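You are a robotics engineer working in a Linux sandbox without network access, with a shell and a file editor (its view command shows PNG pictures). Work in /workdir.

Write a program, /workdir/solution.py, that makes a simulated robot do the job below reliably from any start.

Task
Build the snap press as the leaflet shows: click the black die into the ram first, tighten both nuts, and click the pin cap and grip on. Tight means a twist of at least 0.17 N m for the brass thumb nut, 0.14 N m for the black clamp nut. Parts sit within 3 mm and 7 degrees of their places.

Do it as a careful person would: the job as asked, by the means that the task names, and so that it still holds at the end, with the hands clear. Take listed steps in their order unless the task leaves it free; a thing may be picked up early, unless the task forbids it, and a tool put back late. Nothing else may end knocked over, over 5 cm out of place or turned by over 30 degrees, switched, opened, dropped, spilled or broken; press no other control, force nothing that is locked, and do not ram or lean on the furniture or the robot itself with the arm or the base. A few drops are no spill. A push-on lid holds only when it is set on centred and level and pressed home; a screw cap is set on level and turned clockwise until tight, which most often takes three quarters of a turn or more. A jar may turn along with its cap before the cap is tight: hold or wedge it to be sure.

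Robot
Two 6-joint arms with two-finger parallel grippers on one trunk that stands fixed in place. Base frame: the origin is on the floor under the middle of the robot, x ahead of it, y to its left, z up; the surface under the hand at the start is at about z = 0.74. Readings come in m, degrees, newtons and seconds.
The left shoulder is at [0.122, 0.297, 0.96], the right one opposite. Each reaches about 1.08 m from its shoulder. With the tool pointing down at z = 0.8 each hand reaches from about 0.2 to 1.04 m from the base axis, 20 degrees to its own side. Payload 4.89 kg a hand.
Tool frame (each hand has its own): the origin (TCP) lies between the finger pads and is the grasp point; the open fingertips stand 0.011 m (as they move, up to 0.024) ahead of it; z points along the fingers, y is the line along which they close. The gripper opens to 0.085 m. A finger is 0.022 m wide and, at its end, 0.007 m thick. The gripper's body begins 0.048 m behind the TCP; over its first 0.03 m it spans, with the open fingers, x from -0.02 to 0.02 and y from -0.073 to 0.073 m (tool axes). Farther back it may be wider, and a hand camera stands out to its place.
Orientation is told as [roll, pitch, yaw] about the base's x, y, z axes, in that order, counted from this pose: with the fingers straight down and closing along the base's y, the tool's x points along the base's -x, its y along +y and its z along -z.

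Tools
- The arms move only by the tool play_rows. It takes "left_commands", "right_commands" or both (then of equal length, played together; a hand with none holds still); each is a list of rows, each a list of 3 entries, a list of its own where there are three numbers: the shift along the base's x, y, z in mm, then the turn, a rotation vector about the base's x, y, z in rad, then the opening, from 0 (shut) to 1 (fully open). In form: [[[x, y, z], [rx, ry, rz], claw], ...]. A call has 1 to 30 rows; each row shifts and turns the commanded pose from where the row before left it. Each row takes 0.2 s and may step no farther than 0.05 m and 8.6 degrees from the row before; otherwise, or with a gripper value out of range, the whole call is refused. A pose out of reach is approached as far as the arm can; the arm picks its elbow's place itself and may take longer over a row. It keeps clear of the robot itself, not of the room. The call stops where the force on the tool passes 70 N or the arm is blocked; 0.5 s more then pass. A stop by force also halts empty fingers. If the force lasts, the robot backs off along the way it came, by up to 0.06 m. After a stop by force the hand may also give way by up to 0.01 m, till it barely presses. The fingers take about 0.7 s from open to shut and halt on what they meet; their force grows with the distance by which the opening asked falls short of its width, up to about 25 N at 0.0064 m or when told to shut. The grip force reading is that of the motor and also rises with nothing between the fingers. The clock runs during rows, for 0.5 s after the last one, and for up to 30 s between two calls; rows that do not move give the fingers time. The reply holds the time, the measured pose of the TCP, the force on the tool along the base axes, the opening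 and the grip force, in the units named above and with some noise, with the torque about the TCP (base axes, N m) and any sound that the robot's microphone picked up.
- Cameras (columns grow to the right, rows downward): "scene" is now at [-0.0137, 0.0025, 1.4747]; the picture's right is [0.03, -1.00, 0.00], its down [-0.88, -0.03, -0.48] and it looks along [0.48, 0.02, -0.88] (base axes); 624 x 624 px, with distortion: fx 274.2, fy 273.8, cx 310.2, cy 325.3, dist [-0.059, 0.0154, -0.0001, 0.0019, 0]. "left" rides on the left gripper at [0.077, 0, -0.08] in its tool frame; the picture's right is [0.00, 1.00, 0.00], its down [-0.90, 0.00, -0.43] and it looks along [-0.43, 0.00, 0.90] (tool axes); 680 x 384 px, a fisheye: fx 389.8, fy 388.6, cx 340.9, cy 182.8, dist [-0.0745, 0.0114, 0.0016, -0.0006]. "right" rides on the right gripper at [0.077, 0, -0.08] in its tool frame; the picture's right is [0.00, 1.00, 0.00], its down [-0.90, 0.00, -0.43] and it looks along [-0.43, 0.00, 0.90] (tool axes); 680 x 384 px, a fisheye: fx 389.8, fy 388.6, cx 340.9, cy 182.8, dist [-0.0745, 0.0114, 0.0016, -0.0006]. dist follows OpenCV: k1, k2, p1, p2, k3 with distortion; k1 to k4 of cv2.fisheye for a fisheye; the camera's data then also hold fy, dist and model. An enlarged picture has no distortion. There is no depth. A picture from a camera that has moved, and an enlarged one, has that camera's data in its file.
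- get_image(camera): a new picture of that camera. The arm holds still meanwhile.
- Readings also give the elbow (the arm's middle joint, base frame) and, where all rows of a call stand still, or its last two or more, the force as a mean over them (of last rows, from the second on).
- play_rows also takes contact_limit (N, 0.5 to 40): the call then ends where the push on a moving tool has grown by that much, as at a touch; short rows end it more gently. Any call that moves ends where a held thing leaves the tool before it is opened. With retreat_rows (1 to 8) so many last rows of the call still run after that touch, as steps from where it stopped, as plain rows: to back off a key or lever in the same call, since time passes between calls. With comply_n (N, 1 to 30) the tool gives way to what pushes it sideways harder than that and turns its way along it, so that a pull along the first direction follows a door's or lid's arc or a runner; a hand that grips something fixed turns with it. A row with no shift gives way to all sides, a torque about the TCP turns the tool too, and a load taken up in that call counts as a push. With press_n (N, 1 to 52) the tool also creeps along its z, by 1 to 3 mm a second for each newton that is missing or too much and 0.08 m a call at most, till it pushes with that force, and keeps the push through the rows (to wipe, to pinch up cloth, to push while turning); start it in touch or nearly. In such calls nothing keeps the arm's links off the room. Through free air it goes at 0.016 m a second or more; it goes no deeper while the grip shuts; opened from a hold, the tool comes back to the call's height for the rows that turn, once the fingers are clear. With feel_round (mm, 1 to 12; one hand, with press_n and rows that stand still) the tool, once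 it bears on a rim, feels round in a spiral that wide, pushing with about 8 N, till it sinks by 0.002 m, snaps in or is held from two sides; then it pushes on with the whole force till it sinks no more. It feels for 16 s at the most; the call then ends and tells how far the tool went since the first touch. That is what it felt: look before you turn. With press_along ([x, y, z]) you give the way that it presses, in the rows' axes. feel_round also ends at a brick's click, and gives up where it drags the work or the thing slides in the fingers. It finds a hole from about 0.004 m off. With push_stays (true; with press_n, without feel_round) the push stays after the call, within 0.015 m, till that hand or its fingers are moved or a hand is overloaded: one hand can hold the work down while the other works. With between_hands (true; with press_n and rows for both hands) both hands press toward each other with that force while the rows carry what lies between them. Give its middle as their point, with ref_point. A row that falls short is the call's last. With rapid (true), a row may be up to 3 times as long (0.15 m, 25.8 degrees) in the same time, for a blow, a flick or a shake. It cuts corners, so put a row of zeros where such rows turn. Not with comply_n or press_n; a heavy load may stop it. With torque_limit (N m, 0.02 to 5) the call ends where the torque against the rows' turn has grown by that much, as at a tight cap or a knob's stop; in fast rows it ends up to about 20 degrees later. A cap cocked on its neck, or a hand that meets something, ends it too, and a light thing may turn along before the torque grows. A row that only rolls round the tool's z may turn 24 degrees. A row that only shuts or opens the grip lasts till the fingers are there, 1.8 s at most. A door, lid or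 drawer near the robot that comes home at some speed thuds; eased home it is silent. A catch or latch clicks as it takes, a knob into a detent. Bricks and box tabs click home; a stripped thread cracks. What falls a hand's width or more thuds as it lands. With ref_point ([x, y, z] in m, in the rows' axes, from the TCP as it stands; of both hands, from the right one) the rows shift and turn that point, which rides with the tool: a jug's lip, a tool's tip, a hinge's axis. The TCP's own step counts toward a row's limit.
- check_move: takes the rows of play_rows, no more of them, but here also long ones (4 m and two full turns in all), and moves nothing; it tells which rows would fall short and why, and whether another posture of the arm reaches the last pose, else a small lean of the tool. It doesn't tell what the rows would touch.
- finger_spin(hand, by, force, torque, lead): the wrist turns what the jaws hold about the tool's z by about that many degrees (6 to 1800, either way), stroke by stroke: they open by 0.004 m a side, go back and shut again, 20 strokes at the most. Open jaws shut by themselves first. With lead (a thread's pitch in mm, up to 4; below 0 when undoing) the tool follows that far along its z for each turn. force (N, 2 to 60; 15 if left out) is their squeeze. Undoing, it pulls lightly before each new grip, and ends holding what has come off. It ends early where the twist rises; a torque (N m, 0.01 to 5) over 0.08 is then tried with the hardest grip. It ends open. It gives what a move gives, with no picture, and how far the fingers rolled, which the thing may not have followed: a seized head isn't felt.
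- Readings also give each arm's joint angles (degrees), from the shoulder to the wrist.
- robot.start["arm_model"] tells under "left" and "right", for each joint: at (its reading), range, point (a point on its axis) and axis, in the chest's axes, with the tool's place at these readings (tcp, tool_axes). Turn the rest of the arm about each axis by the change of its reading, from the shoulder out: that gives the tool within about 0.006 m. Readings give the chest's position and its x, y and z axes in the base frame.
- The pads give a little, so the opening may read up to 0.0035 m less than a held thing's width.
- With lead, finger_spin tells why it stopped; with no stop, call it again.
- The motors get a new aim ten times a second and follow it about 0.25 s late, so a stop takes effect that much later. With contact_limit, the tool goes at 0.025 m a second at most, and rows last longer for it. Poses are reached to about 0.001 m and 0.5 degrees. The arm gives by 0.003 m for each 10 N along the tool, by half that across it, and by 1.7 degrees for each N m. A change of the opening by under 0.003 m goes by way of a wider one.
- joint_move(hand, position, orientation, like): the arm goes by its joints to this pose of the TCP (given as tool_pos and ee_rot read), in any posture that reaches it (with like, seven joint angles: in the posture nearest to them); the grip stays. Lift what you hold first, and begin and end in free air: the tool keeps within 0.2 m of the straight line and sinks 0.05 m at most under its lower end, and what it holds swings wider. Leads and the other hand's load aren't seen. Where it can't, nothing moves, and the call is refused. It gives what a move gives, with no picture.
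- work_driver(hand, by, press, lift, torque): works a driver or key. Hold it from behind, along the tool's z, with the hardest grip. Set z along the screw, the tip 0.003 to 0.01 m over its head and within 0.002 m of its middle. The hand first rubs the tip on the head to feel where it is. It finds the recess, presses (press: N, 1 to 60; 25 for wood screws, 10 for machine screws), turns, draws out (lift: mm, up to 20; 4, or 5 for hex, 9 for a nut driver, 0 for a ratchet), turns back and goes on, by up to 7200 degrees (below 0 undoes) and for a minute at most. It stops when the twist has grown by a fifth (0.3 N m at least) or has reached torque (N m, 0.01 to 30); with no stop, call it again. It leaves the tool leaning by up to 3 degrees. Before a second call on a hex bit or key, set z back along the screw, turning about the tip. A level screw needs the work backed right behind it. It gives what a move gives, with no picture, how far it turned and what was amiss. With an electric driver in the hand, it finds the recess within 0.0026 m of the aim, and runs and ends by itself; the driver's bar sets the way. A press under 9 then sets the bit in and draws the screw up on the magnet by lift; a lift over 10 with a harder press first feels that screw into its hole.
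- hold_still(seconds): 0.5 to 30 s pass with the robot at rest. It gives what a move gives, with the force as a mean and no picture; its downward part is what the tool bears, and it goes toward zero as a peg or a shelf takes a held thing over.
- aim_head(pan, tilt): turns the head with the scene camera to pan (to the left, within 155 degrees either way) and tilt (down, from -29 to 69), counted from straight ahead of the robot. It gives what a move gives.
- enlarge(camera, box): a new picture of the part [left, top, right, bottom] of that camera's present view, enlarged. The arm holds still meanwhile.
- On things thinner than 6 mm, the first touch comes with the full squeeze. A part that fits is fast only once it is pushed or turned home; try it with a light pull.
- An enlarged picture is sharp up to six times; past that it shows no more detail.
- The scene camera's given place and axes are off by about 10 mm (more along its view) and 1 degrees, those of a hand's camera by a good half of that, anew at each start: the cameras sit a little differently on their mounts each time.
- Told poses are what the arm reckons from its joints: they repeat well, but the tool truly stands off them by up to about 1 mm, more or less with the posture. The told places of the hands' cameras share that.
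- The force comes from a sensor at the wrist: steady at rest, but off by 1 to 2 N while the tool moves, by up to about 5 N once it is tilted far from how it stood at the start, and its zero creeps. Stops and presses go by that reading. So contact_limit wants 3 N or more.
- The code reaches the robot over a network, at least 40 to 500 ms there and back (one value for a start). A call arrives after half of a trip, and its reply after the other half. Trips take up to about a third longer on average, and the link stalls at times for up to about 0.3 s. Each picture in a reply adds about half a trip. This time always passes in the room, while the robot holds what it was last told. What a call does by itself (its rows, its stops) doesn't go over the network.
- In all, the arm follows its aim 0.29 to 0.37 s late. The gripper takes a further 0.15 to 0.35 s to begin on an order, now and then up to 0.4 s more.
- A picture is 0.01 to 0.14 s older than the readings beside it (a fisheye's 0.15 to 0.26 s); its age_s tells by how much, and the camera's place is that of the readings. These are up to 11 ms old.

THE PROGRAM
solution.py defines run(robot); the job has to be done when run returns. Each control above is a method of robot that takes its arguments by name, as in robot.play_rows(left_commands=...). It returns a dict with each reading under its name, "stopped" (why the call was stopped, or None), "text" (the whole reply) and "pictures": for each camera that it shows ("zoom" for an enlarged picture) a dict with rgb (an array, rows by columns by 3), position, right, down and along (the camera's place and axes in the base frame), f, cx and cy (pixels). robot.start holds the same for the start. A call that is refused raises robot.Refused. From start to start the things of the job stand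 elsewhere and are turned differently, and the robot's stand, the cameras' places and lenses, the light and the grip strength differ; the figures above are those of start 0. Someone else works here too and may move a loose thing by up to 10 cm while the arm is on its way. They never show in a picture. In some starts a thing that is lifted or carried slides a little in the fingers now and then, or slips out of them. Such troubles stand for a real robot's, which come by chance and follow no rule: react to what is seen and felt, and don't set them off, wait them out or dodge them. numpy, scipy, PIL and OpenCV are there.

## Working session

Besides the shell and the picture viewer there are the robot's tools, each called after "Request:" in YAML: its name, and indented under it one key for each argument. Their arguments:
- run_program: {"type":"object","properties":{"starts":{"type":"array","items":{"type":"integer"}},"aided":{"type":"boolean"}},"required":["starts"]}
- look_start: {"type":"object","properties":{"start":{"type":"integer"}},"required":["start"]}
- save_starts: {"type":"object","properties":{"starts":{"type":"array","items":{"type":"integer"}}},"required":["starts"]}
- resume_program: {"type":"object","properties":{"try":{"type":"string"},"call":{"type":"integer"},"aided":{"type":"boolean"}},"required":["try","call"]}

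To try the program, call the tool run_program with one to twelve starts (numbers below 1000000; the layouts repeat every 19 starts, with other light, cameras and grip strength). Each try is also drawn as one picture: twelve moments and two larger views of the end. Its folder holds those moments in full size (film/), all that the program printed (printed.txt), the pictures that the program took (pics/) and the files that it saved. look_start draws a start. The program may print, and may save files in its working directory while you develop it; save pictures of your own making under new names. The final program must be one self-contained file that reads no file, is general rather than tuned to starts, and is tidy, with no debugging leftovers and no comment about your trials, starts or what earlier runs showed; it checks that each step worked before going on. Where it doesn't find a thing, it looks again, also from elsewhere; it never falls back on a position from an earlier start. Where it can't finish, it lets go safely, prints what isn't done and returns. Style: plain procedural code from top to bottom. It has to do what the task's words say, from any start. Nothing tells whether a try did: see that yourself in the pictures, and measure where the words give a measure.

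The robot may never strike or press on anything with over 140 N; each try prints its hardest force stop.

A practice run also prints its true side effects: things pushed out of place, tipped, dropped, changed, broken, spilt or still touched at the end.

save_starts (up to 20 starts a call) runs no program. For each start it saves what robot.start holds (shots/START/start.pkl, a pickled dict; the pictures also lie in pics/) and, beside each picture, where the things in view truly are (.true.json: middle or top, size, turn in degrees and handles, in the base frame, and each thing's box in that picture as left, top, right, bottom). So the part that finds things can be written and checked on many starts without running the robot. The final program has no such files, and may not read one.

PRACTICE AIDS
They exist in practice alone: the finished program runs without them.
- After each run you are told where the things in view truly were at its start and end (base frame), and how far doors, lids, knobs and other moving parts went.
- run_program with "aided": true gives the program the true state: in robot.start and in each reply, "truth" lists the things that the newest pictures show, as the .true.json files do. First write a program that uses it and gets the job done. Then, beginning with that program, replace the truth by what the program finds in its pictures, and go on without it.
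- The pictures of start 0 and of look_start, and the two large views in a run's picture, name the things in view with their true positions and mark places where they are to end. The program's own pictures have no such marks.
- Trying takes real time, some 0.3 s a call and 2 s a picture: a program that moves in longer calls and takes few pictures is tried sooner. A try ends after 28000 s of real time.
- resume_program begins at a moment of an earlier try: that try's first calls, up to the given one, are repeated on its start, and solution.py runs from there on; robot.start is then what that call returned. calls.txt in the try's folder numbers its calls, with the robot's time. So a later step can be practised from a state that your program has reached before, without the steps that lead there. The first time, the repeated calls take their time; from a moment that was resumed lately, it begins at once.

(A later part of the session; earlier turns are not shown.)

```bash
cd /workdir && cat src/80_build.py src/90_run.py dev/full.py dev/trace.py dev/e1.py
```

```text
# ---------------------------------------------------------------- putting parts in place

def pose_of(name):
    return S["press"] if name == "frame" else S["at"][name]


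def seat_of(name, base=None):
    """A part's pose in its place, the way in, and how many mm before its seat it enters."""
    on, offset, way, depth, _ = SEATS[name]
    base = pose_of(on) if base is None else base
    return base @ offset, base[:3, :3] @ way, depth


def tool_for(hand, seat):
    """The tool's pose with the held part in the seat."""
    name, H = S["held"][hand]
    return aligned(name, seat, S["aim"][hand] @ H) @ inv(H)


def region(name):
    """Which of the edge points of what the part sits on lie near its seat."""
    centre, half = SEATS[name][4]
    return (np.abs(PARTS[SEATS[name][0]]["shape"]["point"] - centre) < half).all(1)


def vantage(hand, name, hover):
    """The tool pose near hover from which the hand's camera sees most of the part's seat."""
    on, cloud, load = SEATS[name][0], obstacles(hand=OTHER[hand]), S["held"][hand]
    shape = {key: value if key == "tri" else value[region(name)] for key, value in PARTS[on]["shape"].items()}
    side = unit(np.cross(Z, hover[:3, 1]))
    best = -np.inf, hover
    for by in [a * side + b * hover[:3, 1] + c * Z for a in (0, 35, -35, 70, -70) for b in (0, 45, -45) for c in (0, 35)]:
        T = shifted(hover, by)
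        if not by.any() or (posture(hand, T)[0] > 2 and clearance(hand, T, S["width"][hand], cloud, load) > 8):
            view = dict(lens_at(hand, T), tool=T)
            seen = len(outline(shape, pose_of(on), view, screens_for(view, on), 400))
            best = max(best, (np.log(seen + 3) - np.linalg.norm(by) / 110 - 0.3 * by.any(), T), key=lambda b: b[0])
    return best[1]


def sight(hand, name):
    """The pose of what the part sits on, as the hand's camera sees it near the seat."""
    on = SEATS[name][0]
    view = close_view(hand, apply(pose_of(on), PARTS[on]["shape"]["point"][region(name)]), 14)
    spread = dict(frame=[1, 1, 0.3, 0.1, 0.1, 0.15], head=[1, 1, 0.3, 0.3, 0.3, 1], lever=[1, 1, 1, 0.3, 2, 2])[on]
    return fit([view], on, pose_of(on), spread, (3, 2.5, 2, 1.4, 1, 0.7, 0.5, 0.4), screens_for(view, on))


def press_on(hand, way, force, seconds, **options):
    return play(hand, [S["aim"][hand]], rest=int(5 * seconds), press_n=force, press_along=way.round(4).tolist(), **options)


def relax(hand, idle):
    """Backs off till the tool hardly presses on anything; idle is the force that it reads in free air."""
    for _ in range(3):
        load, z = force_on(hand) - idle, tool(hand)[:3, 2]
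        if np.linalg.norm(load) < 2.5:
            break
        shift_by(hand, 0.15 * load + 0.2 * (load @ z) * z, 4, rest=2)
    S["aim"][hand] = tool(hand)


def slide_in(hand, seat, way, depth, push=10, slack=1.8, feel=True):
    """Slides the held part along way into its seat, where it meets a stop; True if it got to within slack mm of it."""
    short = lambda: (seat - tool(hand) @ S["held"][hand][1])[:3, 3] @ way
    settle(hand, shifted(tool_for(hand, seat), -(depth + 3) * way), way)
    S["idle"][hand] = force_on(hand)
    for limit in (push, 1.4 * push):
        if short() > slack:
            shift_by(hand, (short() + 0.4 * push) * way, 1.5, rest=0, contact_limit=limit)
    if short() > slack and feel:
        press_on(hand, way, push, 1 + short() / 12, feel_round=3)
    arrived = short() < slack
    relax(hand, S["idle"][hand])
    return arrived


def click_in(hand, seat, way, depth):
    """Pushes the held part into its seat, harder by steps, while a busy other hand pushes back; True if it was heard to click."""
    S["clicked"] = False
    if slide_in(hand, seat, way, depth, 10, 3, False):
        for _ in range(12):
            if S["clicked"] or (S["idle"][hand] - force_on(hand)) @ way > 18:
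                break
            shift_by(hand, 0.8 * way)
            if S["busy"]:
                shift_by(S["busy"], -0.8 * way)
        for pushing in filter(None, [hand, S["busy"]]):
            relax(pushing, S["idle"][pushing])
    return S["clicked"]


def probe_in(hand, seat, way, depth):
    """Slides the lever between the cheeks, a little above the ram, and tries farther to either side where it meets one of them."""
    for aside in (0, 0.6, -0.6, 1.2, -1.2, 0.3, -0.3, 1.8, -1.8, 2.4, -2.4):
        W = shifted(tool_for(hand, seat), aside * np.cross(Z, way))
        settle(hand, shifted(W, -(depth + 3) * way), way)
        if not shift_by(hand, 9 * way, 1.2, rest=0, contact_limit=4)["stopped"]:
            if not shift_by(hand, (depth - 6) * way, 2, contact_limit=8)["stopped"]:
                return True
        shift_by(hand, -((tool(hand) - W)[:3, 3] @ way + depth + 3) * way, 4)
    return False


def seat_stations(name, hands=HANDS, suits=None, beside=()):
    """The part's seat as a goal for the planner; beside are points to be kept clear as well."""
    seat, way, depth = seat_of(name)
    seats = [seat, seat @ EITHER_WAY_UP[name]] if name in EITHER_WAY_UP else [seat]
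    return [station(name, T, np.vstack([obstacles(name), *beside]), hands, (depth + 15) * way, suits) for T in seats]


def install(name, enter=slide_in, goals=None, start=None):
    """Takes a part to its seat and gets it in with enter; returns the hand, which still holds it.

    start(hand, seat) may choose the tool's pose at the seat once the part is in the hand.
    """
    hand, on = None, SEATS[name][0]
    for _ in range(6):
        if not (hand and S["held"][hand]):
            hand, W = bring(name, goals or (lambda: seat_stations(name)))
        seat, way, depth = seat_of(name)
        H = S["held"][hand][1] @ upending(name, W @ S["held"][hand][1], seat)
        S["held"][hand] = name, H
        W = start(hand, seat) if start else aligned(name, seat, W @ H) @ inv(H)
        hover = shifted(W, -(depth + 15) * way)
        look = vantage(hand, name, hover)
        if not carry(hand, look) or (on == "ram" and look_at_loose(hand, on) > 5):
            continue
        base = pose_of(on) if on == "ram" else sight(hand, name)
        if on != "frame":
            S["at"][on] = base
        seat, way, depth = seat_of(name, base)
        W = tool_for(hand, seat)
        if not np.allclose(look, hover):
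            go(hand, shifted(W, -(depth + 15) * way))
        if enter(hand, seat, way, depth) and holding(hand):
            return hand
        shift_by(hand, -((tool(hand) - W)[:3, 3] @ way + depth + 15) * way, 4)
    raise RuntimeError(f"the {name} does not go into its place")


def withdraw(hand):
    S["busy"] = None if S["busy"] == hand else S["busy"]
    ungrip(hand)
    play(hand, [backed(S["aim"][hand], 12), backed(S["aim"][hand], 45)], stride=15)


def confirm(hand, name):
    """Looks at a part that was let go of, and fails unless it sits in its place."""
    view = close_view(hand, box_of(name, S["at"][name], 10))
    screens, seat = screens_for(view, name), seat_of(name)[0]
    T = fit([view], name, S["at"][name], [1, 1, 1, 1.2, 1.2, 1.2], (3, 2, 1.4, 1, 0.7, 0.5), screens)
    if support(view, PARTS[name]["shape"], T, screens, 0.5).mean() < 0.35:
        seek([name])
    else:
        S["at"][name] = T
    if np.linalg.norm(middle(name, S["at"][name]) - middle(name, seat)) > 3 or angle(S["at"][name][:3, 2], seat[:3, 2]) > 6:
        raise RuntimeError(f"the {name} does not sit in its place")


# ---------------------------------------------------------------- nuts

def axial(W, G):
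    """Only grasps from above the top of a round part, along its axis, will do."""
    return np.where((G[:, 2, 2] < -0.999) & (np.hypot(G[:, 0, 3], G[:, 1, 3]) < 1), 0, np.inf)


def free_sweep(hand, seat):
    """The tool's pose at the start of the longest clockwise stroke that it has room for on a nut, and that stroke in degrees."""
    cloud, W = obstacles(), tool_for(hand, seat)
    poses = [turned(W, turn(Z, heading(seat[:3, 0]) - heading(W[:3, 1]) - a), seat[:3, 3]) for a in range(0, 360, 3)]
    free = [spare > 4 and min(clearance(hand, shifted(T, h * Z), S["width"][hand] + 6, cloud) for h in (0, 8)) > 1.2
            for T, spare in zip(poses, posture(hand, np.array(poses))[0])]
    runs = np.array([(free * 2 + [False]).index(False, i) - i for i in range(len(free))])
    best = np.argmax(runs + 3 * np.array([T[:3, 0] @ W[:3, 0] for T in poses]))
    return poses[best], 3 * (min(runs[best], 61) - 1)


def run_down(hand, sweep, step):
    """Turns the nut by as many strokes as one call holds; returns their number, and whether the twist rose."""
    z, wide = S["aim"][hand][:3, 2], S["width"][hand] + 6
    rolls = lambda by, most, claw: [[[0, 0, 0], (z * np.radians(by) / (abs(by) // most + 1)).tolist(), claw / 85]] * int(abs(by) // most + 1)
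    stroke = rolls(0, 1, 0) + rolls(sweep, step, 0) + rolls(0, 1, 0) + rolls(0, 1, wide) + rolls(-sweep, 22, wide)
    count, S["claw"][hand] = max(30 // len(stroke), 1), wide
    if order("play_rows", **{hand + "_commands": stroke * count}, torque_limit=0.09)["stopped"]:
        S["aim"][hand] = tool(hand)
        set_claw(hand, wide)
        return count / 2, True
    return count, False


def nip_up(hand, sweep, aim):
    """Turns the nut by one slow stroke, till the twist reaches aim; returns the highest twist that held for two steps."""
    start, twist = S["aim"][hand], lambda reply: reply[hand + "_torque"][2]
    zero = np.mean([twist(order("hold_still", seconds=0.5)) for _ in range(4)])
    set_claw(hand, 0)
    readings = [0, 0]
    for by in np.arange(3, min(sweep, 60) + 1, 3):
        readings.append(twist(play(hand, [turned(start, turn(Z, -by), start[:3, 3])], rest=0)) - zero)
        if np.mean(readings[-2:]) > aim or (by > 14 and max(readings) < 0.06):
            break
    set_claw(hand, S["width"][hand] + 6)
    return np.convolve(readings, [0.5, 0.5]).max()


def tighten(name, pitch, tight):
    """Sets a nut on its stud and turns it down till it takes a twist safely above tight."""
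    enter = lambda hand, seat, way, depth: slide_in(hand, seat, way, depth, 5, depth - 2, False)
    hand = install(name, enter, lambda: seat_stations(name, suits=axial), lambda hand, seat: free_sweep(hand, seat)[0])
    seat, top = seat_of(name)[0], tool(hand)
    sweep = min(free_sweep(hand, seat)[1], 108)
    length, turns, twists = (top @ S["held"][hand][1] - seat)[2, 3], 0, [0]
    while max(twists) < tight + 0.07 and sum(twist > 0.75 * tight for twist in twists) < 3 and turns < length / pitch + 4:
        strokes, risen = (0, True) if twists[-1] > 0.06 else run_down(hand, sweep, 22 if (turns + 1.3) * pitch < length else 7)
        turns += strokes * sweep / 360
        play(hand, [shifted(top, -min(turns * pitch, length) * Z)], rest=0)
        if risen:
            twists.append(nip_up(hand, sweep, tight + 0.07))
            turns += 0.05
            play(hand, [shifted(top, -min(turns * pitch, length) * Z)])
    withdraw(hand)
    confirm(hand, name)
    if max(twists) < tight + 0.01:
        raise RuntimeError(f"the {name} takes a twist of only {max(twists):.2f} N m")


# ---------------------------------------------------------------- the steps of the leaflet

def leaning(towards, degrees):
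    """A cost for tool poses that do not point about so many degrees off the vertical, towards a direction in the press's axes."""
    aim = S["press"][:3, :3] @ (np.sin(np.radians(degrees)) * towards - np.cos(np.radians(degrees)) * Z)
    return lambda W, G: (angle(W[:, :3, 2], aim) / 20) ** 2


def ram_stands():
    """Whether the ram stands firmly on its flange, where a hand can get at its top."""
    T = S["at"]["ram"]
    return angle(T[:3, 2], Z) < 2.5 and np.ptp(floor(apply(T, ring(4, 0)), 0)) < 1 and np.isfinite(seat_stations("black die", suits=axial)[0]["best"]).any()


def click_die():
    for _ in range(3):
        if not ram_stands():
            set_down(*bring("ram", lambda: stopovers("ram", obstacles("ram"), HANDS, [-Z])))
    hand = install("black die", click_in)
    withdraw(hand)
    confirm(hand, "black die")
    del S["at"]["black die"]
    S["at"]["ram with die"] = S["at"].pop("ram")


def put_on(name, push=10, slack=1.8, feel=True):
    hand = install(name, lambda *place: slide_in(*place, push, slack, feel))
    withdraw(hand)
    confirm(hand, name)


def line_up_eye():
    """Brings the hole in the lever, which the left hand holds, in line with those in the cheeks, as the right hand's camera sees them."""
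    if not take_viewpoint("right", apply(S["at"]["head"], [-10, 0, 78]), 260, (80, 100, 60, 120), (55, 42, 68)):
        raise RuntimeError("the right hand finds no place from which to see the lever")
    for _ in range(4):
        lever = tool("left") @ S["held"]["left"][1]
        view = close_view("right", np.vstack([box_of("lever", lever, 5), apply(S["at"]["head"], corners([-17, -17, 20], [60, 17, 95]))]))
        reaches = 3, 2, 1.4, 1, 0.7, 0.5, 0.4
        S["at"]["head"] = head = fit([view], "head", S["at"]["head"], [1, 0.7, 1, 0.2, 0.5, 0.3], reaches, screens_for(view, "head"))
        lever = shifted(lever, -apply(inv(head), lever[:3, 3])[1] * head[:3, 1])
        lever = fit([view], "lever", lever, [1.5, 0.2, 1.5, 0.2, 1.5, 0.2], reaches, screens_for(view, "lever"))
        S["held"]["left"] = "lever", inv(tool("left")) @ lever
        seat, across_it = shifted(seat_of("lever")[0], -3.6 * Z), head[:3, 1]
        miss, pitch = (seat - lever)[:3, 3], rotvec(seat[:3, :3] @ lever[:3, :3].T) @ across_it
        miss -= (miss @ across_it) * across_it
        if np.linalg.norm(miss) < 0.7:
            return
        goal = turned(S["aim"]["left"], turn(across_it, np.degrees(pitch)), lever[:3, 3])
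        play("left", [goal, shifted(goal, miss)], stride=1, twist=1, rest=2)
    if np.linalg.norm(miss) > 1.5:
        raise RuntimeError("the lever's hole does not come in line with the cheeks")


def hinge_lever():
    """The left hand holds the lever while the right one pushes the pin through; then the right one backs the pin for the cap."""
    pin_goals = lambda: seat_stations("pin", ["right"], leaning(Y, 40))
    W = bring("pin", pin_goals, pick=False)[1]
    room = [arm_cloud("right", shifted(W, -back * S["press"][:3, 1]), 45) for back in (0, 50)]
    bring("cap", lambda: seat_stations("cap", ["left"], leaning(-Y, 40), room[:1]), pick=False)
    S["busy"] = install("lever", probe_in, lambda: seat_stations("lever", ["left"], leaning(X, 20), room))
    line_up_eye()
    install("pin", lambda *place: slide_in(*place, 7), pin_goals)
    withdraw("left")
    S["at"]["lever"], S["busy"] = S["at"]["head"] @ HINGED, "right"


def click_cap():
    install("cap", click_in, lambda: seat_stations("cap", ["left"], leaning(-Y, 40)))
    for hand in HANDS:
        withdraw(hand)
    confirm("left", "cap")
    confirm("right", "pin")


def click_grip():
    hand = install("grip", click_in)
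    withdraw(hand)
    confirm(hand, "grip")


# ---------------------------------------------------------------- the job

def free_hands():
    """Lets go of a part that is in its place, lays any other aside, and parks both hands."""
    for hand in HANDS:
        if S["held"][hand] and not holding(hand):
            S["held"][hand], S["width"][hand] = None, 0
        if S["held"][hand]:
            name, H = S["held"][hand]
            if SEATS.get(name, [None])[0] in (*S["at"], "frame") and apart(name, tool(hand) @ H, seat_of(name)[0]) < SEATS[name][3] + 3:
                withdraw(hand)
            else:
                lay_aside(hand)
    S["busy"] = None
    for hand in HANDS:
        park(hand)


STEPS = [
    ("find the kit", [], survey),
    ("click the black die into the ram", ["black die", "ram"], click_die),
    ("put the brass die in the anvil", ["brass die"], lambda: put_on("brass die")),
    ("lay the edge guide over the studs", ["edge guide"], lambda: put_on("edge guide")),
    ("tighten the thumb nut", ["thumb nut"], lambda: tighten("thumb nut", 1.0, 0.17)),
    ("put the head on the column", ["head"], lambda: put_on("head")),
    ("tighten the clamp nut", ["clamp nut"], lambda: tighten("clamp nut", 1.25, 0.14)),
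    ("stand the spring on the head", ["spring"], lambda: put_on("spring", push=4, feel=False)),
    ("put the ram through the spring", ["ram with die"], lambda: put_on("ram with die", push=8, slack=4)),
    ("pin the lever to the head", ["lever", "pin", "cap"], hinge_lever),
    ("click the cap on the pin", ["cap"], click_cap),
    ("click the grip on the lever", ["grip"], click_grip),
]


def attempt(action):
    """Runs the action; False, with the trouble printed, if it could not be finished."""
    try:
        action()
        return True
    except (RuntimeError, S["robot"].Refused) as trouble:
        print(f"Trouble: {trouble}.")
        return False


def perform(parts, step):
    """Does a step, and starts it afresh if it goes wrong; True once it has worked."""
    for _ in range(3):
        lost = [name for name in parts if name not in S["at"] and name not in [load[0] for load in S["held"].values() if load]]
        if (not lost or attempt(lambda: seek(lost))) and attempt(step):
            return True
        attempt(free_hands)
    return False


def run(robot):
    begin(robot)
    for done, (_, parts, step) in enumerate(STEPS):
        if not perform(parts, step):
            print("Not done: " + "; ".join(words for words, _, _ in STEPS[done:]) + ".")
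            return
    attempt(free_hands)
    print("The snap press is built.")
import traceback
_perform=perform
def attempt(action):
    try: action(); return True
    except (RuntimeError,S['robot'].Refused) as e:
        say('TROUBLE',LOG['calls'],str(e)[:150]); open('log.txt','a').write(traceback.format_exc()[-1500:]); dump('trouble%d'%LOG['calls']); return False
def perform(parts,step):
    ok=_perform(parts,step); n=[w for w,p,s in STEPS if s is step][0]; k=[s for w,p,s in STEPS].index(step)
    order('hold_still',seconds=0.5); S['log']=(LOG['calls'],LOG['views']); dump('step%d'%k); note('==',k,n,ok); return ok
_seek=seek
def seek(names):
    note('SEEK',names)
    _seek(names); note('sought',{n:(local(S['at'][n]).round().tolist(),round(angle(S['at'][n][:3,2],Z)),round(S['scores'][n],2).item()) for n in names})
def carry_on(robot,path,first,last=99):
    restore(robot,path)
    for words,parts,step in STEPS[first:last+1]:
        if not perform(parts,step): say('NOT DONE',words); return
    attempt(free_hands); say('BUILT')
# ---- tracing
LOG=dict(calls=0,views=0,marks=[],verbose=False)
_order,_close_view,_plan,_likeness,_look_in_hand,_look_at_loose=order,close_view,plan,likeness,look_in_hand,look_at_loose
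def say(*a): print(*a,flush=True); open('log.txt','a').write(' '.join(str(x) for x in a)+'\n')
def note(*a): open('log.txt','a').write(f"  [{LOG['calls']} {S['reading']['clock']:.0f}s] "+' '.join(str(x) for x in a)+'\n')
def local(T): return apply(inv(S['press']),T[:3,3])
def order(name,**k):
    LOG['calls']+=1
    r=_order(name,**k)
    if name=='check_move' and 'fall short' in r['text']: note('check_move',r['text'][-230:].replace('\n',' '))
    if name not in('enlarge','get_image','check_move','aim_head') and (r['stopped'] or r.get('heard') or (set(k)-{'left_commands','right_commands','torque_limit','seconds'} and k.get('contact_limit')!=7)):
        h=LOG['hand']=k.get('hand') or ('left' if 'left_commands' in k else 'right' if 'right_commands' in k else LOG.get('hand','right'))
        note(name,h,{a:b for a,b in k.items() if 'commands' not in a and a!='hand'},'at',local(tool(h)),'F',force_on(h),'M',np.array(r[h+'_torque']),'op %.1f'%opening_of(h),
             {a:str(b)[:50 if a=='stopped' else 200] for a,b in r.items() if b and not a.startswith(('left','right','chest','head','stopped ')) and a not in('text','pictures','truth','clock')})
    return r
def close_view(*a,**k):
    v=_close_view(*a,**k); LOG['views']+=1; v['id']=LOG['views']; keep(f"v{v['id']}",v); LOG['view']=v; return v
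def mark(name,T,text=''):
    LOG['marks'].append((LOG['view']['id'],name,T,text)); pickle.dump(LOG['marks'],open('marks.pkl','wb'))
def plan(name,*a):
    t=time.time(); r=_plan(name,*a); note('plan',name,S['last plan'],'%.1fs'%(time.time()-t)); return r
def look_in_hand(h):
    n,H=S['held'][h]; ok=_look_in_hand(h)
    if ok:
        v=LOG['view']; H2=S['held'][h][1]; l=_likeness(v,n,v['tool']@H2,finger_mesh(h,v['tool']))
        note('in hand',n,'v%d'%v['id'],'l %.2f'%l,'mid',middle(n,H2),'d',middle(n,H2)-middle(n,H),np.degrees(rotvec(H2[:3,:3]@H[:3,:3].T)),'op %.1f'%opening_of(h),'Fz %.1f'%force_on(h)[2],'tool',(inv(tool(h))@v['tool'])[:3,3]); mark(n,v['tool']@H2,'held %.2f'%l)
    else: say('LOST',n,opening_of(h))
    return ok
def look_at_loose(h,n):
    old=S['at'][n]; d=_look_at_loose(h,n); v=LOG['view']; T=S['at'][n]; l=_likeness(v,n,T,screens_for(v,n))
    note('loose',n,'v%d'%v['id'],'l %.2f'%l,'moved %.1f'%d,middle(n,T)-middle(n,old),'at',local(T),'tilt %.1f'%angle(T[:3,2],Z)); mark(n,T,'loose %.2f'%l); return d
def checkpoint(name):
    order('hold_still',seconds=0.5); S['log']=(LOG['calls'],LOG['views']); dump(name); say('==',name,'call',LOG['calls'],'t %.0f'%S['reading']['clock'])
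def restore(robot,path):
    S.clear(); S.update(pickle.load(open(path,'rb'))); S.update(robot=robot,reading=robot.start); LOG['calls'],LOG['views']=S['log']; S.setdefault('idle',{}); S.setdefault('taken',{}); S.setdefault('clicked',False)

_play=play
def play(hand,path,*a,**k):
    r=_play(hand,path,*a,**k)
    if LOG['verbose']: note('play',hand,'off',tool(hand)[:3,3]-path[-1][:3,3],np.degrees(rotvec(tool(hand)[:3,:3]@path[-1][:3,:3].T)),'F',force_on(hand),'op %.1f'%opening_of(hand))
    return r
_sight,_slide_in,_vantage=sight,slide_in,vantage
def vantage(h,n,hover):
    T=_vantage(h,n,hover); note('vantage',n,(T-hover)[:3,3],'tool z',hover[:3,2],'x',hover[:3,0]); return T
def sight(h,n):
    on=SEATS[n][0]; old=pose_of(on); T=_sight(h,n); v=LOG['view']; s=support(v,PARTS[on]['shape'],T,screens_for(v,on))
    note('sight',on,'v%d'%v['id'],'s %.2f n %d'%(s.mean(),len(s)),'d seat',(seat_of(n,T)[0]-seat_of(n,old)[0])[:3,3],np.degrees(rotvec(T[:3,:3]@old[:3,:3].T))); mark(on,T,'sight %.2f'%s.mean()); return T
def slide_in(h,seat,*a,**k):
    r=_slide_in(h,seat,*a,**k); n,H=S['held'][h]; note('slid',n,r,'off',(tool(h)@H-seat)[:3,3],'origin',local(tool(h)@H),'load',force_on(h)-S['idle'][h]); return r
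install.__defaults__=(slide_in,None,None)
_confirm,_nip_up,_line_up_eye,_fit=confirm,nip_up,line_up_eye,fit
def confirm(h,n):
    seat=seat_of(n)[0]; old=S['at'][n]; k=LOG['views']+1
    try: _confirm(h,n)
    finally:
        v=loadv('v%d'%k); T=S['at'].get(n,old); s=support(v,PARTS[n]['shape'],T,screens_for(v,n),0.5); LOG['view']=v
        note('confirm',n,'v%d'%k,'s %.2f n %d'%(s.mean(),len(s)),local(T),'off seat',middle(n,T)-middle(n,seat),'tilt %.1f'%angle(T[:3,2],seat[:3,2]),'yaw %.1f'%wrap(heading(T[:3,0])-heading(seat[:3,0]))); mark(n,T,'confirm')
def nip_up(h,*a):
    LOG['quiet']=True; r=_nip_up(h,*a); LOG['quiet']=False; note('nip',a,'%.3f'%r,'origin',local(tool(h)@S['held'][h][1])); return r
def fit(views,n,T,*a,**k):
    U=_fit(views,n,T,*a,**k)
    if LOG.get('fits'): note('  fit',n,'v%d'%views[0]['id'],local(U),'d',(U-T)[:3,3],np.degrees(rotvec(U[:3,:3]@T[:3,:3].T))); mark(n,U,'fit')
    return U
def line_up_eye():
    LOG['fits']=True
    try: _line_up_eye()
    finally: LOG['fits']=False
def shot(h,n,T=None):
    T=S['at'][n] if T is None else T; v=close_view(h,box_of(n,T,12)); sc=screens_for(v,n); U=fit([v],n,T,[1.5,1.5,1.5,2,2,2],(3,2,1.4,1,.7,.5),sc)
    note('shot',n,'v%d'%v['id'],'l %.2f'%_likeness(v,n,U,sc),local(U),'d',(U-T)[:3,3],np.degrees(rotvec(U[:3,:3]@T[:3,:3].T))); mark(n,U,'shot'); return U
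def stereo(hand,names,at=(-20,0,120),dist=230,ways=((-80,50),(-30,45),(0,20))):
    views=[]
    for yaw,slant in ways:
        if travel(hand,viewpoint(hand,apply(S['press'],at),dist,SIDE[hand]*yaw,slant)):
            views.append(close_view(hand,np.vstack([box_of(n,S['at'][n],5) for n in names])))
            for n in names:
                v=views[-1]; T=fit([v],n,S['at'][n],[1.5,1.5,1.5,2,2,2],(3,2,1.4,1,.7,.5),screens_for(v,n)); note('  one',n,local(T),np.degrees(rotvec(T[:3,:3]@seat_of(n)[0][:3,:3].T))); mark(n,T,'stereo')
    for n in names:
        T0=S['at'][n]; c=pose(middle(n,T0)); moved=lambda x:nudged(c,x)@inv(c)@T0
        T=moved(adjust(lambda x:[(v,PARTS[n]['shape'],moved(x),screens_for(v,n)) for v in views],[2,2,2,.03,.03,.03],(3,2,1.4,1,.7,.5)))
        note('stereo',n,local(T),np.degrees(rotvec(T[:3,:3]@seat_of(n)[0][:3,:3].T))); S['at'][n]=T
def run(robot):
    restore(robot,'/workdir/runs/027_start3/trouble273.state'); LOG['calls']=273
    h='right'
    top=backed(S['aim'][h],-45); play(h,[top],stride=10,rest=3)
    def axial_(h,W,tag,way,n=10,step=0.8,wide=30,ops=False):
        set_claw(h,wide); play(h,[W],rest=2); f0=force_on(h); set_claw(h,0); out=[]
        for i in range(1,n+1):
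            r=play(h,[shifted(W,i*step*way)],rest=0); out.append('%.0f'%-((force_on(h)-f0)@way)+('/%.1f'%opening_of(h) if ops else ''))
        say(tag,r[h+'_grip_force'],*out); set_claw(h,wide); play(h,[W])
    axial_(h,top,'lateral',top[:3,1],9,0.6,ops=True)
    axial_(h,top,'down',-Z,8)
    axial_(h,top,'up',Z,8)
    axial_(h,top,'down from wide',-Z,8,wide=42)
    play(h,[shifted(top,60*Z)],stride=20)
    for hand,name in (('right','clamp nut'),('right','grip'),('left','spring'),('left','head')):
        G,w,c=grasps(name); st=station(name,S['at'][name],obstacles(name),[hand]); hh,g,W,_,_=_plan(name,[st],[hand])
        if seize(hand,name,g,W):
            W=S['aim'][hand]; S['at'][name]=tool(hand)@S['held'][hand][1]; S['held'][hand]=None
            axial_(hand,shifted(W,3*Z),hand+' '+name,-Z,10,0.9,w[g]+10); S['width'][hand]=0; play(hand,[backed(W,70)],stride=20)
    park('right'); W=turned(top,turn(Z,-15),top[:3,3]); S['claw']['left']=30; go('left',shifted(W,60*Z)); play('left',[W],stride=8,contact_limit=5)
    axial_('left',W,'left thumb',-Z,8); play('left',[shifted(W,60*Z)],stride=20)
```

```bash
cd /workdir && ls runs/027_start3 | grep -v '^v[0-9]' | head -40; echo; cat runs/027_start3/printed.txt | tail -20 | cut -c1-300; grep -h "nip" runs/027_start*/log.txt | cut -c1-120
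```

```text
calls.txt
film
film.png
log.txt
marks.pkl
pics
printed.txt
solution.py
step0.state
step1.state
step2.state
step3.state
step4.state
trouble273.state
trouble375.state
trouble477.state

LOST thumb nut 14.8
LOST thumb nut 14.8
LOST thumb nut 14.8
LOST thumb nut 14.3
LOST thumb nut 14.3
LOST thumb nut 14.3
LOST thumb nut 14.3
TROUBLE 375 the thumb nut cannot be picked up
LOST thumb nut 14.3
LOST thumb nut 14.3
LOST thumb nut 14.3
LOST thumb nut 14.3
LOST thumb nut 14.3
LOST thumb nut 13.2
LOST thumb nut 12.9
LOST thumb nut 14.8
LOST thumb nut 14.8
LOST thumb nut 14.8
TROUBLE 477 the thumb nut cannot be picked up
Not done: tighten the thumb nut; put the head on the column; tighten the clamp nut; stand the spring on the head; put the ram through the spring; pin the lever to the head; click the cap on the pin; click the grip on the lever.
  [175 444s] nip (np.int64(36), 0.24000000000000002) 0.253 origin [ -7.4  -41.8   21.88]
  [261 649s] nip (np.int64(105), 0.21000000000000002) 0.215 origin [ 49.91   0.91 109.99]
  [181 494s] nip (np.int64(36), 0.24000000000000002) 0.210 origin [ -7.12 -42.77  21.04]
  [193 511s] nip (np.int64(36), 0.24000000000000002) 0.258 origin [ -7.28 -42.52  21.24]
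  [274 739s] nip (np.int64(105), 0.21000000000000002) 0.217 origin [ 50.27   1.78 110.04]
  [185 439s] nip (np.int64(39), 0.24000000000000002) 0.120 origin [ -8.07 -41.87  23.36]
  [206 463s] nip (np.int64(39), 0.24000000000000002) 0.147 origin [ -7.51 -43.33  22.96]
  [227 486s] nip (np.int64(39), 0.24000000000000002) 0.128 origin [ -8.02 -43.24  23.17]
  [248 510s] nip (np.int64(39), 0.24000000000000002) 0.148 origin [ -8.13 -43.2   22.56]
  [269 534s] nip (np.int64(39), 0.24000000000000002) 0.145 origin [ -8.02 -43.17  22.66]
  [198 496s] nip (np.int64(33), 0.24000000000000002) 0.177 origin [ -6.9  -41.67  21.72]
  [217 517s] nip (np.int64(33), 0.24000000000000002) 0.155 origin [ -6.52 -41.77  21.72]
  [236 537s] nip (np.int64(33), 0.24000000000000002) 0.177 origin [ -6.47 -41.79  21.32]
```

View /workdir/start0/pics/000_scene.png

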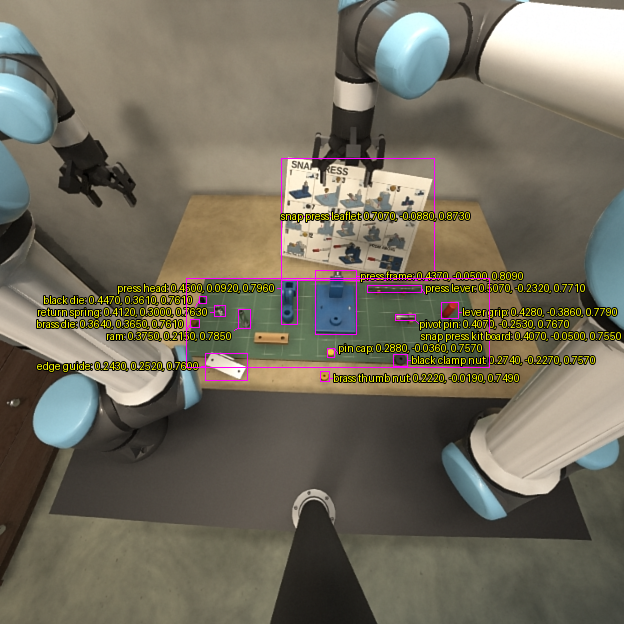

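```bash
cd /workdir && for r in 028_start3 029_start3 030_start3 031_start12 032_start12 033_start3; do echo "== $r"; cut -c1-420 runs/$r/printed.txt | tail -22; done
```

```text
== 028_start3
lim 0.18 grip 22.7 op 24.1 [0.07] F [-0.32 -0.34  0.44]
lim 0.21 grip 22.7 op 24.1 [0.07] F [-0.16  0.32 -0.01]
lim 0.25 grip 22.8 op 24.1 [0.1] F [ 0.17 -0.04  0.08]
deep grip 22.8 op 24.1 [0.13, 0.1, 0.12, 0.1, 0.06, 0.07, 0.12, 0.08, 0.09, 0.07] F [-0.17 -0.57 -0.05]
shallow grip 23.1 op 24.1 [0.11, 0.14, 0.14, 0.1, 0.08, 0.06, 0.11, 0.13, 0.12, 0.06] F [ 0.33 -0.14 -0.13]
clock: 669.6
left_tool_pos: [0.4399, 0.4699, 1.0894]
left_ee_rot: [0.0, -0.1, 0.0]
left_ft_force: [-0.6, 0.4, -0.4]
left_mean force: [-0.44, 0.58, -0.34]
left_torque: [-0.07, -0.1, 0.0]
left_opening: 0.0524
left_grip_force: 0.1
left_joint angles: [-28.0, -18.1, 0.0, 112.9, 94.9, 90.0, -27.9]
left_elbow: [-0.053, 0.352, 1.364]
right_tool_pos: [0.4799, -0.1424, 0.8017]
right_ee_rot: [0.1, -0.3, -7.0]
right_ft_force: [-0.6, 0.2, 0.1]
right_mean force: [-0.46, 0.18, 0.07]
right_torque: [0.0, -0.09, 
[ -0.1   -0.01 -25.  ]
plain grip 22.4 op 24.1 [0.11, 0.13, 0.14, 0.14, 0.09, 0.07, 0.09, 0.11, 0.09, 0.06] F [-0.5   3.37  0.2 ]
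== 029_start3
fine grip 23.0 22.5 [11, 11, 12, 10, 14, 14, 13, 10, 9, 7, 7, 9, 10, 9, 12, 13, 7, 8, 9, 5] op 23.5 24.1 F [ 0.15 -0.27 -0.61]
down [-3.0, -5.5, -4.9, -8.1, -8.0, -10.5, -10.5, -10.1, -10.3, -10.3]
along x [-3.0, -4.4, -4.2, -7.1, -6.9, -9.2, -10.8, -10.5]
claw15 grip 18.3 22.9 [10, 10, 14, 11, 9, 10, 11, 12, 10, 9] op 23.5 24.1 F [-0.24 -0.2   0.49]
claw21 grip 5.4 5.9 [4, 4, 6, 5, 3, 1, 4, 4, 6, 3] op 23.5 24.1 F [ 0.06 -0.57  0.27]
off x 3 grip 22.7 23.1 [14, 15, 15, 8, 12, 10] op 23.5 24.1 F [ 0.04  3.6  -0.17]
off y 2 grip 22.7 22.8 [10, 14, 10, 9, 5, 4] op 23.5 24.1 F [-1.35 -5.29  0.95]
 [-0.01, -0.16, 0.02]
right_opening: 0.0367
right_grip_force: 0.1
right_joint angles: [18.2, 20.6, 0.0, 122.8, 143.9, 90.2, 25.0]
right_elbow: [0.2001, -0.3669, 1.3581]
chest position: [0.0, 0.0001, 0.96]
chest axes: [[1.0, 0.0, 0.0], [0.0, 1.0, 0.0], [0.0, 0.0, 1.0]]
head pan, tilt: [-11.4, 55.4]
fingers rolled: 15.0
strokes: 1
touch [ -6.63 -43.96  62.18]
press 20 [-2.   -0.63 20.74] 0.1 9.2
press 40 [-2.9  -2.03 37.74] 0.23 9.5
== 030_start3
start [(-82.0, [0.48, -0.142, 0.778])]
press 9 20 [-1.67 -1.56 19.98] [15, 16, 15, 16, 16, 9] 10.1 [ -5.43 -43.26  62.08]
after [(-82.0, [0.48, -0.142, 0.778])]
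press 9 30 [-0.43 -1.33 27.41] [18, 9, 17, 17, 23, 23] 8.7 [ -5.33 -43.76  62.38]
after [(-82.0, [0.48, -0.142, 0.778])]
press 9 40 [ 2.3   1.79 23.96] [30, 31, 28, 31, 27, 30] 8.7 [ -6.73 -42.86  62.08]
after [(-83.0, [0.481, -0.142, 0.778])]
press 9 50 [ 2.19  2.76 25.98] [36, 37, 29, 34, 38, 35] 9.5 [ -6.53 -43.56  62.38]
after [(-84.0, [0.481, -0.142, 0.778])]
press 13 50 [ 1.98  1.28 14.73] [29, 37, 37, 32, 33, 30] 15.100000000000001 [ -5.53 -43.66  61.98]
after [(-84.0, [0.482, -0.142, 0.778])]
press 3 50 [-5.94 -5.7  48.47] [30, 20, 22, 30, 31, 32] 0.0 [ -5.13 -43.26  61.68]
after [(-85.0, [0.482, -0.141, 0.778])]
== 031_start12
== down call 162 t 427
tighten -64 10:-66 7:-68 10:-70 12:-72 11:-74 15:-76 9:-78 20:-79 28:-81 21:-82 22:-82 23:-83 20:-83 25:-83 20:-84 28:-84
loosen -84 -25:-84 -24:-82 -18:-80 -13:-78 -16:-76 -12:-74 -14:-72 -11:-70 -9:-68 -5:-66 -7:-64 -5:-62 -6:-60 -5:-58 -4:-56 -4:-54
loosen -54 0:-50 0:-46 -2:-42
snug -42 2:-44 2:-46 1:-48 2:-50 4:-52 2:-54 4:-56 5:-58 6:-60 6:-62 8:-64 6:-66 11:-68
press 25 -68 19:-71 16:-71 21:-72 20:-72 21:-72 -5:-72 18:-73 18:-73 18:-73
press 40 -73 25:-74 10:-75 28:-76 24:-76 22:-76 20:-76 25:-76 20:-77 17:-77
tighten -77 56:-77 56:-78 48:-78 50:-79 45:-79 51:-79 50:-79 45:-79
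loosen -79 -65:-79 -73:-79 -78:-78 -68:-78 -79:-77 -66:-75 -68:-73 -69:-71
== 032_start12
press 52 9 2 False -58 F43 38:-72 F53 37:-73 F51 op 10.3 [ -5.49 -40.88  61.08]
loosen -73 -14:-70 -13:-67 -4:-64 -7:-61 -5:-58
press 52 17 2 False -58 F43 14:-67 F52 29:-68 F53 op 18.700000000000003 [ -3.89 -41.28  60.38]
loosen -68 -11:-65 -8:-62 -5:-59 -6:-56 -5:-53
press 52 14 7 False -53 F44 23:-68 F52 34:-75 F53 op 15.100000000000001 [ -6.69 -41.29  60.98]
loosen -75 -21:-73 -12:-70 -12:-67 -9:-64 -8:-61
press 60 14 2 True -61 F58 30:-72 F58 38:-74 F57 op 16.1 [ -4.89 -41.58  60.88]
loosen -74 -17:-72 -15:-69 -7:-66 -6:-63 -5:-60
press 52 19.5 2 False -60 F36 59:-66 F54 64:-66 F53 op 23.599999999999998 [ -7.19 -40.89  43.88]
loosen -66 -6:-64 -5:-61 -4:-58 -4:-55 -4:-52
== 033_start3
lateral 22.4 2/24.1 2/24.1 7/24.1 6/24.1 10/24.1 9/24.1 11/24.1 14/24.1 13/24.1
down 23.0 2 5 8 7 10 10 10 10
up 22.3 2 3 6 8 8 11 11 12
down from wide 22.9 -0 2 6 8 10 10 10 10
right clamp nut 22.8 2 5 7 10 10 13 13 14 13 14
right grip 22.6 4 7 11 15 17 19 19 20 21 21
left spring 23.1 3 5 8 8 10 10 10 12 15 17
left head 22.7 3 6 8 11 14 13 14 15 15 14
left thumb 22.0 3 4 7 6 9 10 10 10
```

```bash
cd /workdir && tail -32 runs/030_start3/solution.py | cut -c1-260; echo ------; tail -30 runs/031_start12/solution.py | cut -c1-260; cat dev/devkit.py | cut -c1-200; grep -h "in hand" runs/027_start8/log.txt | cut -c1-200 | head -20
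```

```text
    try: action(); return True
    except (RuntimeError,S['robot'].Refused) as e:
        say('TROUBLE',LOG['calls'],str(e)[:150]); open('log.txt','a').write(traceback.format_exc()[-1500:]); dump('trouble%d'%LOG['calls']); return False
def perform(parts,step):
    ok=_perform(parts,step); n=[w for w,p,s in STEPS if s is step][0]; k=[s for w,p,s in STEPS].index(step)
    order('hold_still',seconds=0.5); S['log']=(LOG['calls'],LOG['views']); dump('step%d'%k); note('==',k,n,ok); return ok
_seek=seek
def seek(names):
    note('SEEK',names)
    _seek(names); note('sought',{n:(local(S['at'][n]).round().tolist(),round(angle(S['at'][n][:3,2],Z)),round(S['scores'][n],2).item()) for n in names})
def carry_on(robot,path,first,last=99):
    restore(robot,path)
    for words,parts,step in STEPS[first:last+1]:
        if not perform(parts,step): say('NOT DONE',words); return
    attempt(free_hands); say('BUILT')
def run(robot):
    restore(robot,'/workdir/runs/027_start3/trouble273.state'); LOG['calls']=273
    h='right'
    top=backed(S['aim'][h],-45)
    M=lambda r:r[h+'_torque'][2]
    def yaw(tag):
        r=order('enlarge',camera=h,box=[200,50,480,330]); t=[t for t in r['truth'] if 'thumb' in t['name']]
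        say(tag,[(x['yaw'],x['centre']) for x in t])
    yaw('start')
    for op,F in ((9,20),(9,30),(9,40),(9,50),(13,50),(3,50)):
        set_claw(h,op); play(h,[shifted(top,16*Z)],stride=5,rest=2); f0=force_on(h); z=M(order('hold_still',seconds=0.5))
        play(h,[shifted(top,4*Z)],stride=1,contact_limit=5,rest=0); W=S['aim'][h]
        press_on(h,-Z,F,2); out=[]
        for i in range(6):
            r=play(h,[turned(S['aim'][h],turn(Z,-4),W[:3,3])],twist=2.1,rest=0,press_n=F); out.append(round(100*(M(r)-z)))
        say('press',op,F,force_on(h)-f0,out,opening_of(h),local(tool(h)))
        play(h,[shifted(S['aim'][h],30*Z)],stride=5); yaw('after')
------
    name,pitch='thumb nut',1.0
    enter = lambda hand, seat, way, depth: slide_in(hand, seat, way, depth, 5, depth - 2, False)
    h = hand = install(name, enter, lambda: seat_stations(name, suits=axial), lambda hand, seat: free_sweep(hand, seat)[0])
    seat, top = seat_of(name)[0], tool(hand)
    sweep = min(free_sweep(hand, seat)[1], 108)
    length, turns = (top @ S["held"][hand][1] - seat)[2, 3], 0
    for _ in range(60):
        strokes, risen = run_down(hand, sweep, 22 if (turns + 1.3) * pitch < length else 7)
        turns += strokes * sweep / 360
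        play(hand, [shifted(top, -min(turns * pitch, length) * Z)], rest=0)
        if risen: break
    top=S['aim'][h]; checkpoint('down')
    M=lambda r:r[h+'_torque'][2]
    def yaw():
        r=order('enlarge',camera=h,box=[200,50,480,330]); return [int(t['yaw']) for t in r['truth'] if 'thumb' in t['name']][0]
    def side(tag,step,n,until=9):
        W=top if step>0 else turned(top,turn(Z,-33),top[:3,3])
        set_claw(h,30); play(h,[W],stride=5,rest=2); z=np.mean([M(order('hold_still',seconds=0.5)) for _ in range(3)]); out=[yaw()]; set_claw(h,0)
        for i in range(1,n+1):
            m=M(play(h,[turned(W,turn(Z,-step*i),W[:3,3])],rest=0))-z; out.append('%d:%d'%(round(100*m),yaw()))
            if m>until: break
        set_claw(h,30); say(tag,*out)
    def press(F):
        play(h,[shifted(S['aim'][h],16*Z),shifted(top,16*Z)],stride=5,rest=2); set_claw(h,9); z=M(order('hold_still',seconds=0.5)); out=[yaw()]
        play(h,[shifted(top,4*Z)],stride=1,contact_limit=5,rest=0); W=S['aim'][h]
        press_on(h,-Z,F,2)
        for i in range(9):
            r=play(h,[turned(S['aim'][h],turn(Z,-3),W[:3,3])],twist=2.1,rest=0,press_n=F); out.append('%d:%d'%(round(100*(M(r)-z)),yaw()))
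        say('press',F,*out); play(h,[shifted(S['aim'][h],16*Z),shifted(top,16*Z)],stride=5)
    side('tighten',2,16); side('loosen',-2,16); side('loosen',-4,3); side('snug',2,17,0.1); press(25); press(40); side('tighten',2,8); side('loosen',-2,8)

# ======================= development helpers
import pickle, time, os
from PIL import Image
np.set_printoptions(precision=2, suppress=True, linewidth=200)
TRUE={"brass die":"brass die","edge guide":"edge guide","head":"press head","spring":"return spring","ram":"ram","lever":"press lever","pin":"pivot pin","thumb nut":"brass thumb nut","clamp nut":"blac
def keep(name,view):
    pickle.dump({k:v for k,v in view.items() if k not in('soft','rgb')},open(name+'.pkl','wb')); Image.fromarray(view['rgb']).save(name+'.png',compress_level=1); return view
def loadv(name):
    v=pickle.load(open(name+'.pkl','rb')); v['rgb']=np.array(Image.open(name+'.png').convert('RGB')); v['soft']=[]; return v
def dump(name): pickle.dump(dict({k:v for k,v in S.items() if k not in('robot','reading')},grasps={},reading={k:v for k,v in S.get('reading',{}).items() if k not in('pictures',)}),open(name+'.state','
def truth_world(truth):
    T={t['name']:t for t in truth}
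    S['press']=pose(np.array(T['press frame']['centre'])*1000*[1,1,0]+[0,0,749.3])
    t=T['snap press leaflet']; S['leaflets']=[(pose(np.array(t['centre'])*1000*[1,1,0]+[0,0,740],turn(Z,t['yaw']+90))@pose([-96.5,0,0]))]
    return T
def draw(view,items,size=480,crop=None,rot=True):
    im=view['rgb'].copy(); uvs=[]
    for shape,T,*sc in items:
        i=outline(shape,T,view,sc[0] if sc else None,most=700); uvs.append(project(view,apply(T,shape['point'][i])))
    lo=np.zeros(2); w=max(im.shape)
    if crop and uvs and len(uvs[0]): uv=uvs[0]; c=(uv.max(0)+uv.min(0))/2; w=np.ptp(uv,axis=0).max()*crop+10; lo=c-w/2
    k=size/w
    if k<0.7: im=cv2.GaussianBlur(im,(0,0),0.4/k)
    im=cv2.warpAffine(im,np.array([[k,0,-lo[0]*k],[0,k,-lo[1]*k]]),(size,size if crop else int(im.shape[0]*k)),flags=cv2.INTER_CUBIC)
    for uv,col in zip(uvs,[(255,0,255),(0,255,255),(255,128,0)]*9):
        for u in (uv-lo)*k: cv2.circle(im,(int(u[0]*16),int(u[1]*16)),10,col,-1,cv2.LINE_AA,4)
    return np.ascontiguousarray(im[::-1,::-1] if rot and view['camera']!='scene' else im)
def label(im,text):
    for k,t in enumerate(text.split('\n')):
        cv2.putText(im,t,(3,13+14*k),0,0.42,(0,0,0),3); cv2.putText(im,t,(3,13+14*k),0,0.42,(255,255,255),1)
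    return im
def tile(ims,cols,name='pics/a.png'):
    h=max(i.shape[0] for i in ims); w=max(i.shape[1] for i in ims); rows=-(-len(ims)//cols)
    W=np.zeros((h*rows,w*cols,3),np.uint8)
    for k,i in enumerate(ims): W[h*(k//cols):h*(k//cols)+i.shape[0],w*(k%cols):w*(k%cols)+i.shape[1]]=i
    Image.fromarray(W).save(name)
  [56 109s] in hand black die v18 l 0.63 mid [-0.07 -0.17 18.74] d [-0.52 -0.17 -0.26] [-0.02  0.29  0.  ] op 14.7 Fz -0.6 tool [-0.37 -0.21  0.25]
  [59 112s] in hand black die v19 l 0.64 mid [-0.16 -0.3  18.66] d [-0.1  -0.13 -0.08] [-0.    0.13  0.  ] op 14.7 Fz -0.5 tool [-0.41 -0.06  0.12]
  [85 179s] in hand brass die v24 l 1.12 mid [-0.97 -1.43 21.04] d [-0.34 -1.43 -0.29] [-0.17  0.55  0.  ] op 21.5 Fz -0.9 tool [ 0.19  0.02 -0.03]
  [88 183s] in hand brass die v25 l 1.15 mid [-0.92 -1.58 20.93] d [ 0.05 -0.15 -0.11] [ 0.07  0.05 -0.  ] op 21.5 Fz -0.9 tool [-0.24 -0.37  0.12]
  [111 224s] in hand edge guide v30 l 1.16 mid [-17.19   0.04  22.89] d [-0.47  0.04  0.29] [ 0.16 -0.08  0.  ] op 44.0 Fz -1.6 tool [ 0.44  0.27 -0.08]
  [115 234s] in hand edge guide v31 l 1.24 mid [-17.27  -0.22  22.94] d [-0.08 -0.26  0.05] [ 0.15  0.05 -0.09] op 44.0 Fz -1.9 tool [-0.15 -0.35  0.02]
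  [138 267s] in hand thumb nut v36 l 1.14 mid [ 0.73 -0.3  18.6 ] d [ 0.18 -0.3  -0.07] [-0.06 -0.4  -0.01] op 24.0 Fz -0.6 tool [-0.15  0.11  0.18]
  [141 273s] in hand thumb nut v37 l 1.18 mid [ 0.8  -0.41 18.41] d [ 0.07 -0.12 -0.19] [-0.03 -0.12 -0.  ] op 24.0 Fz -0.2 tool [-0.09 -0.18  0.06]
```

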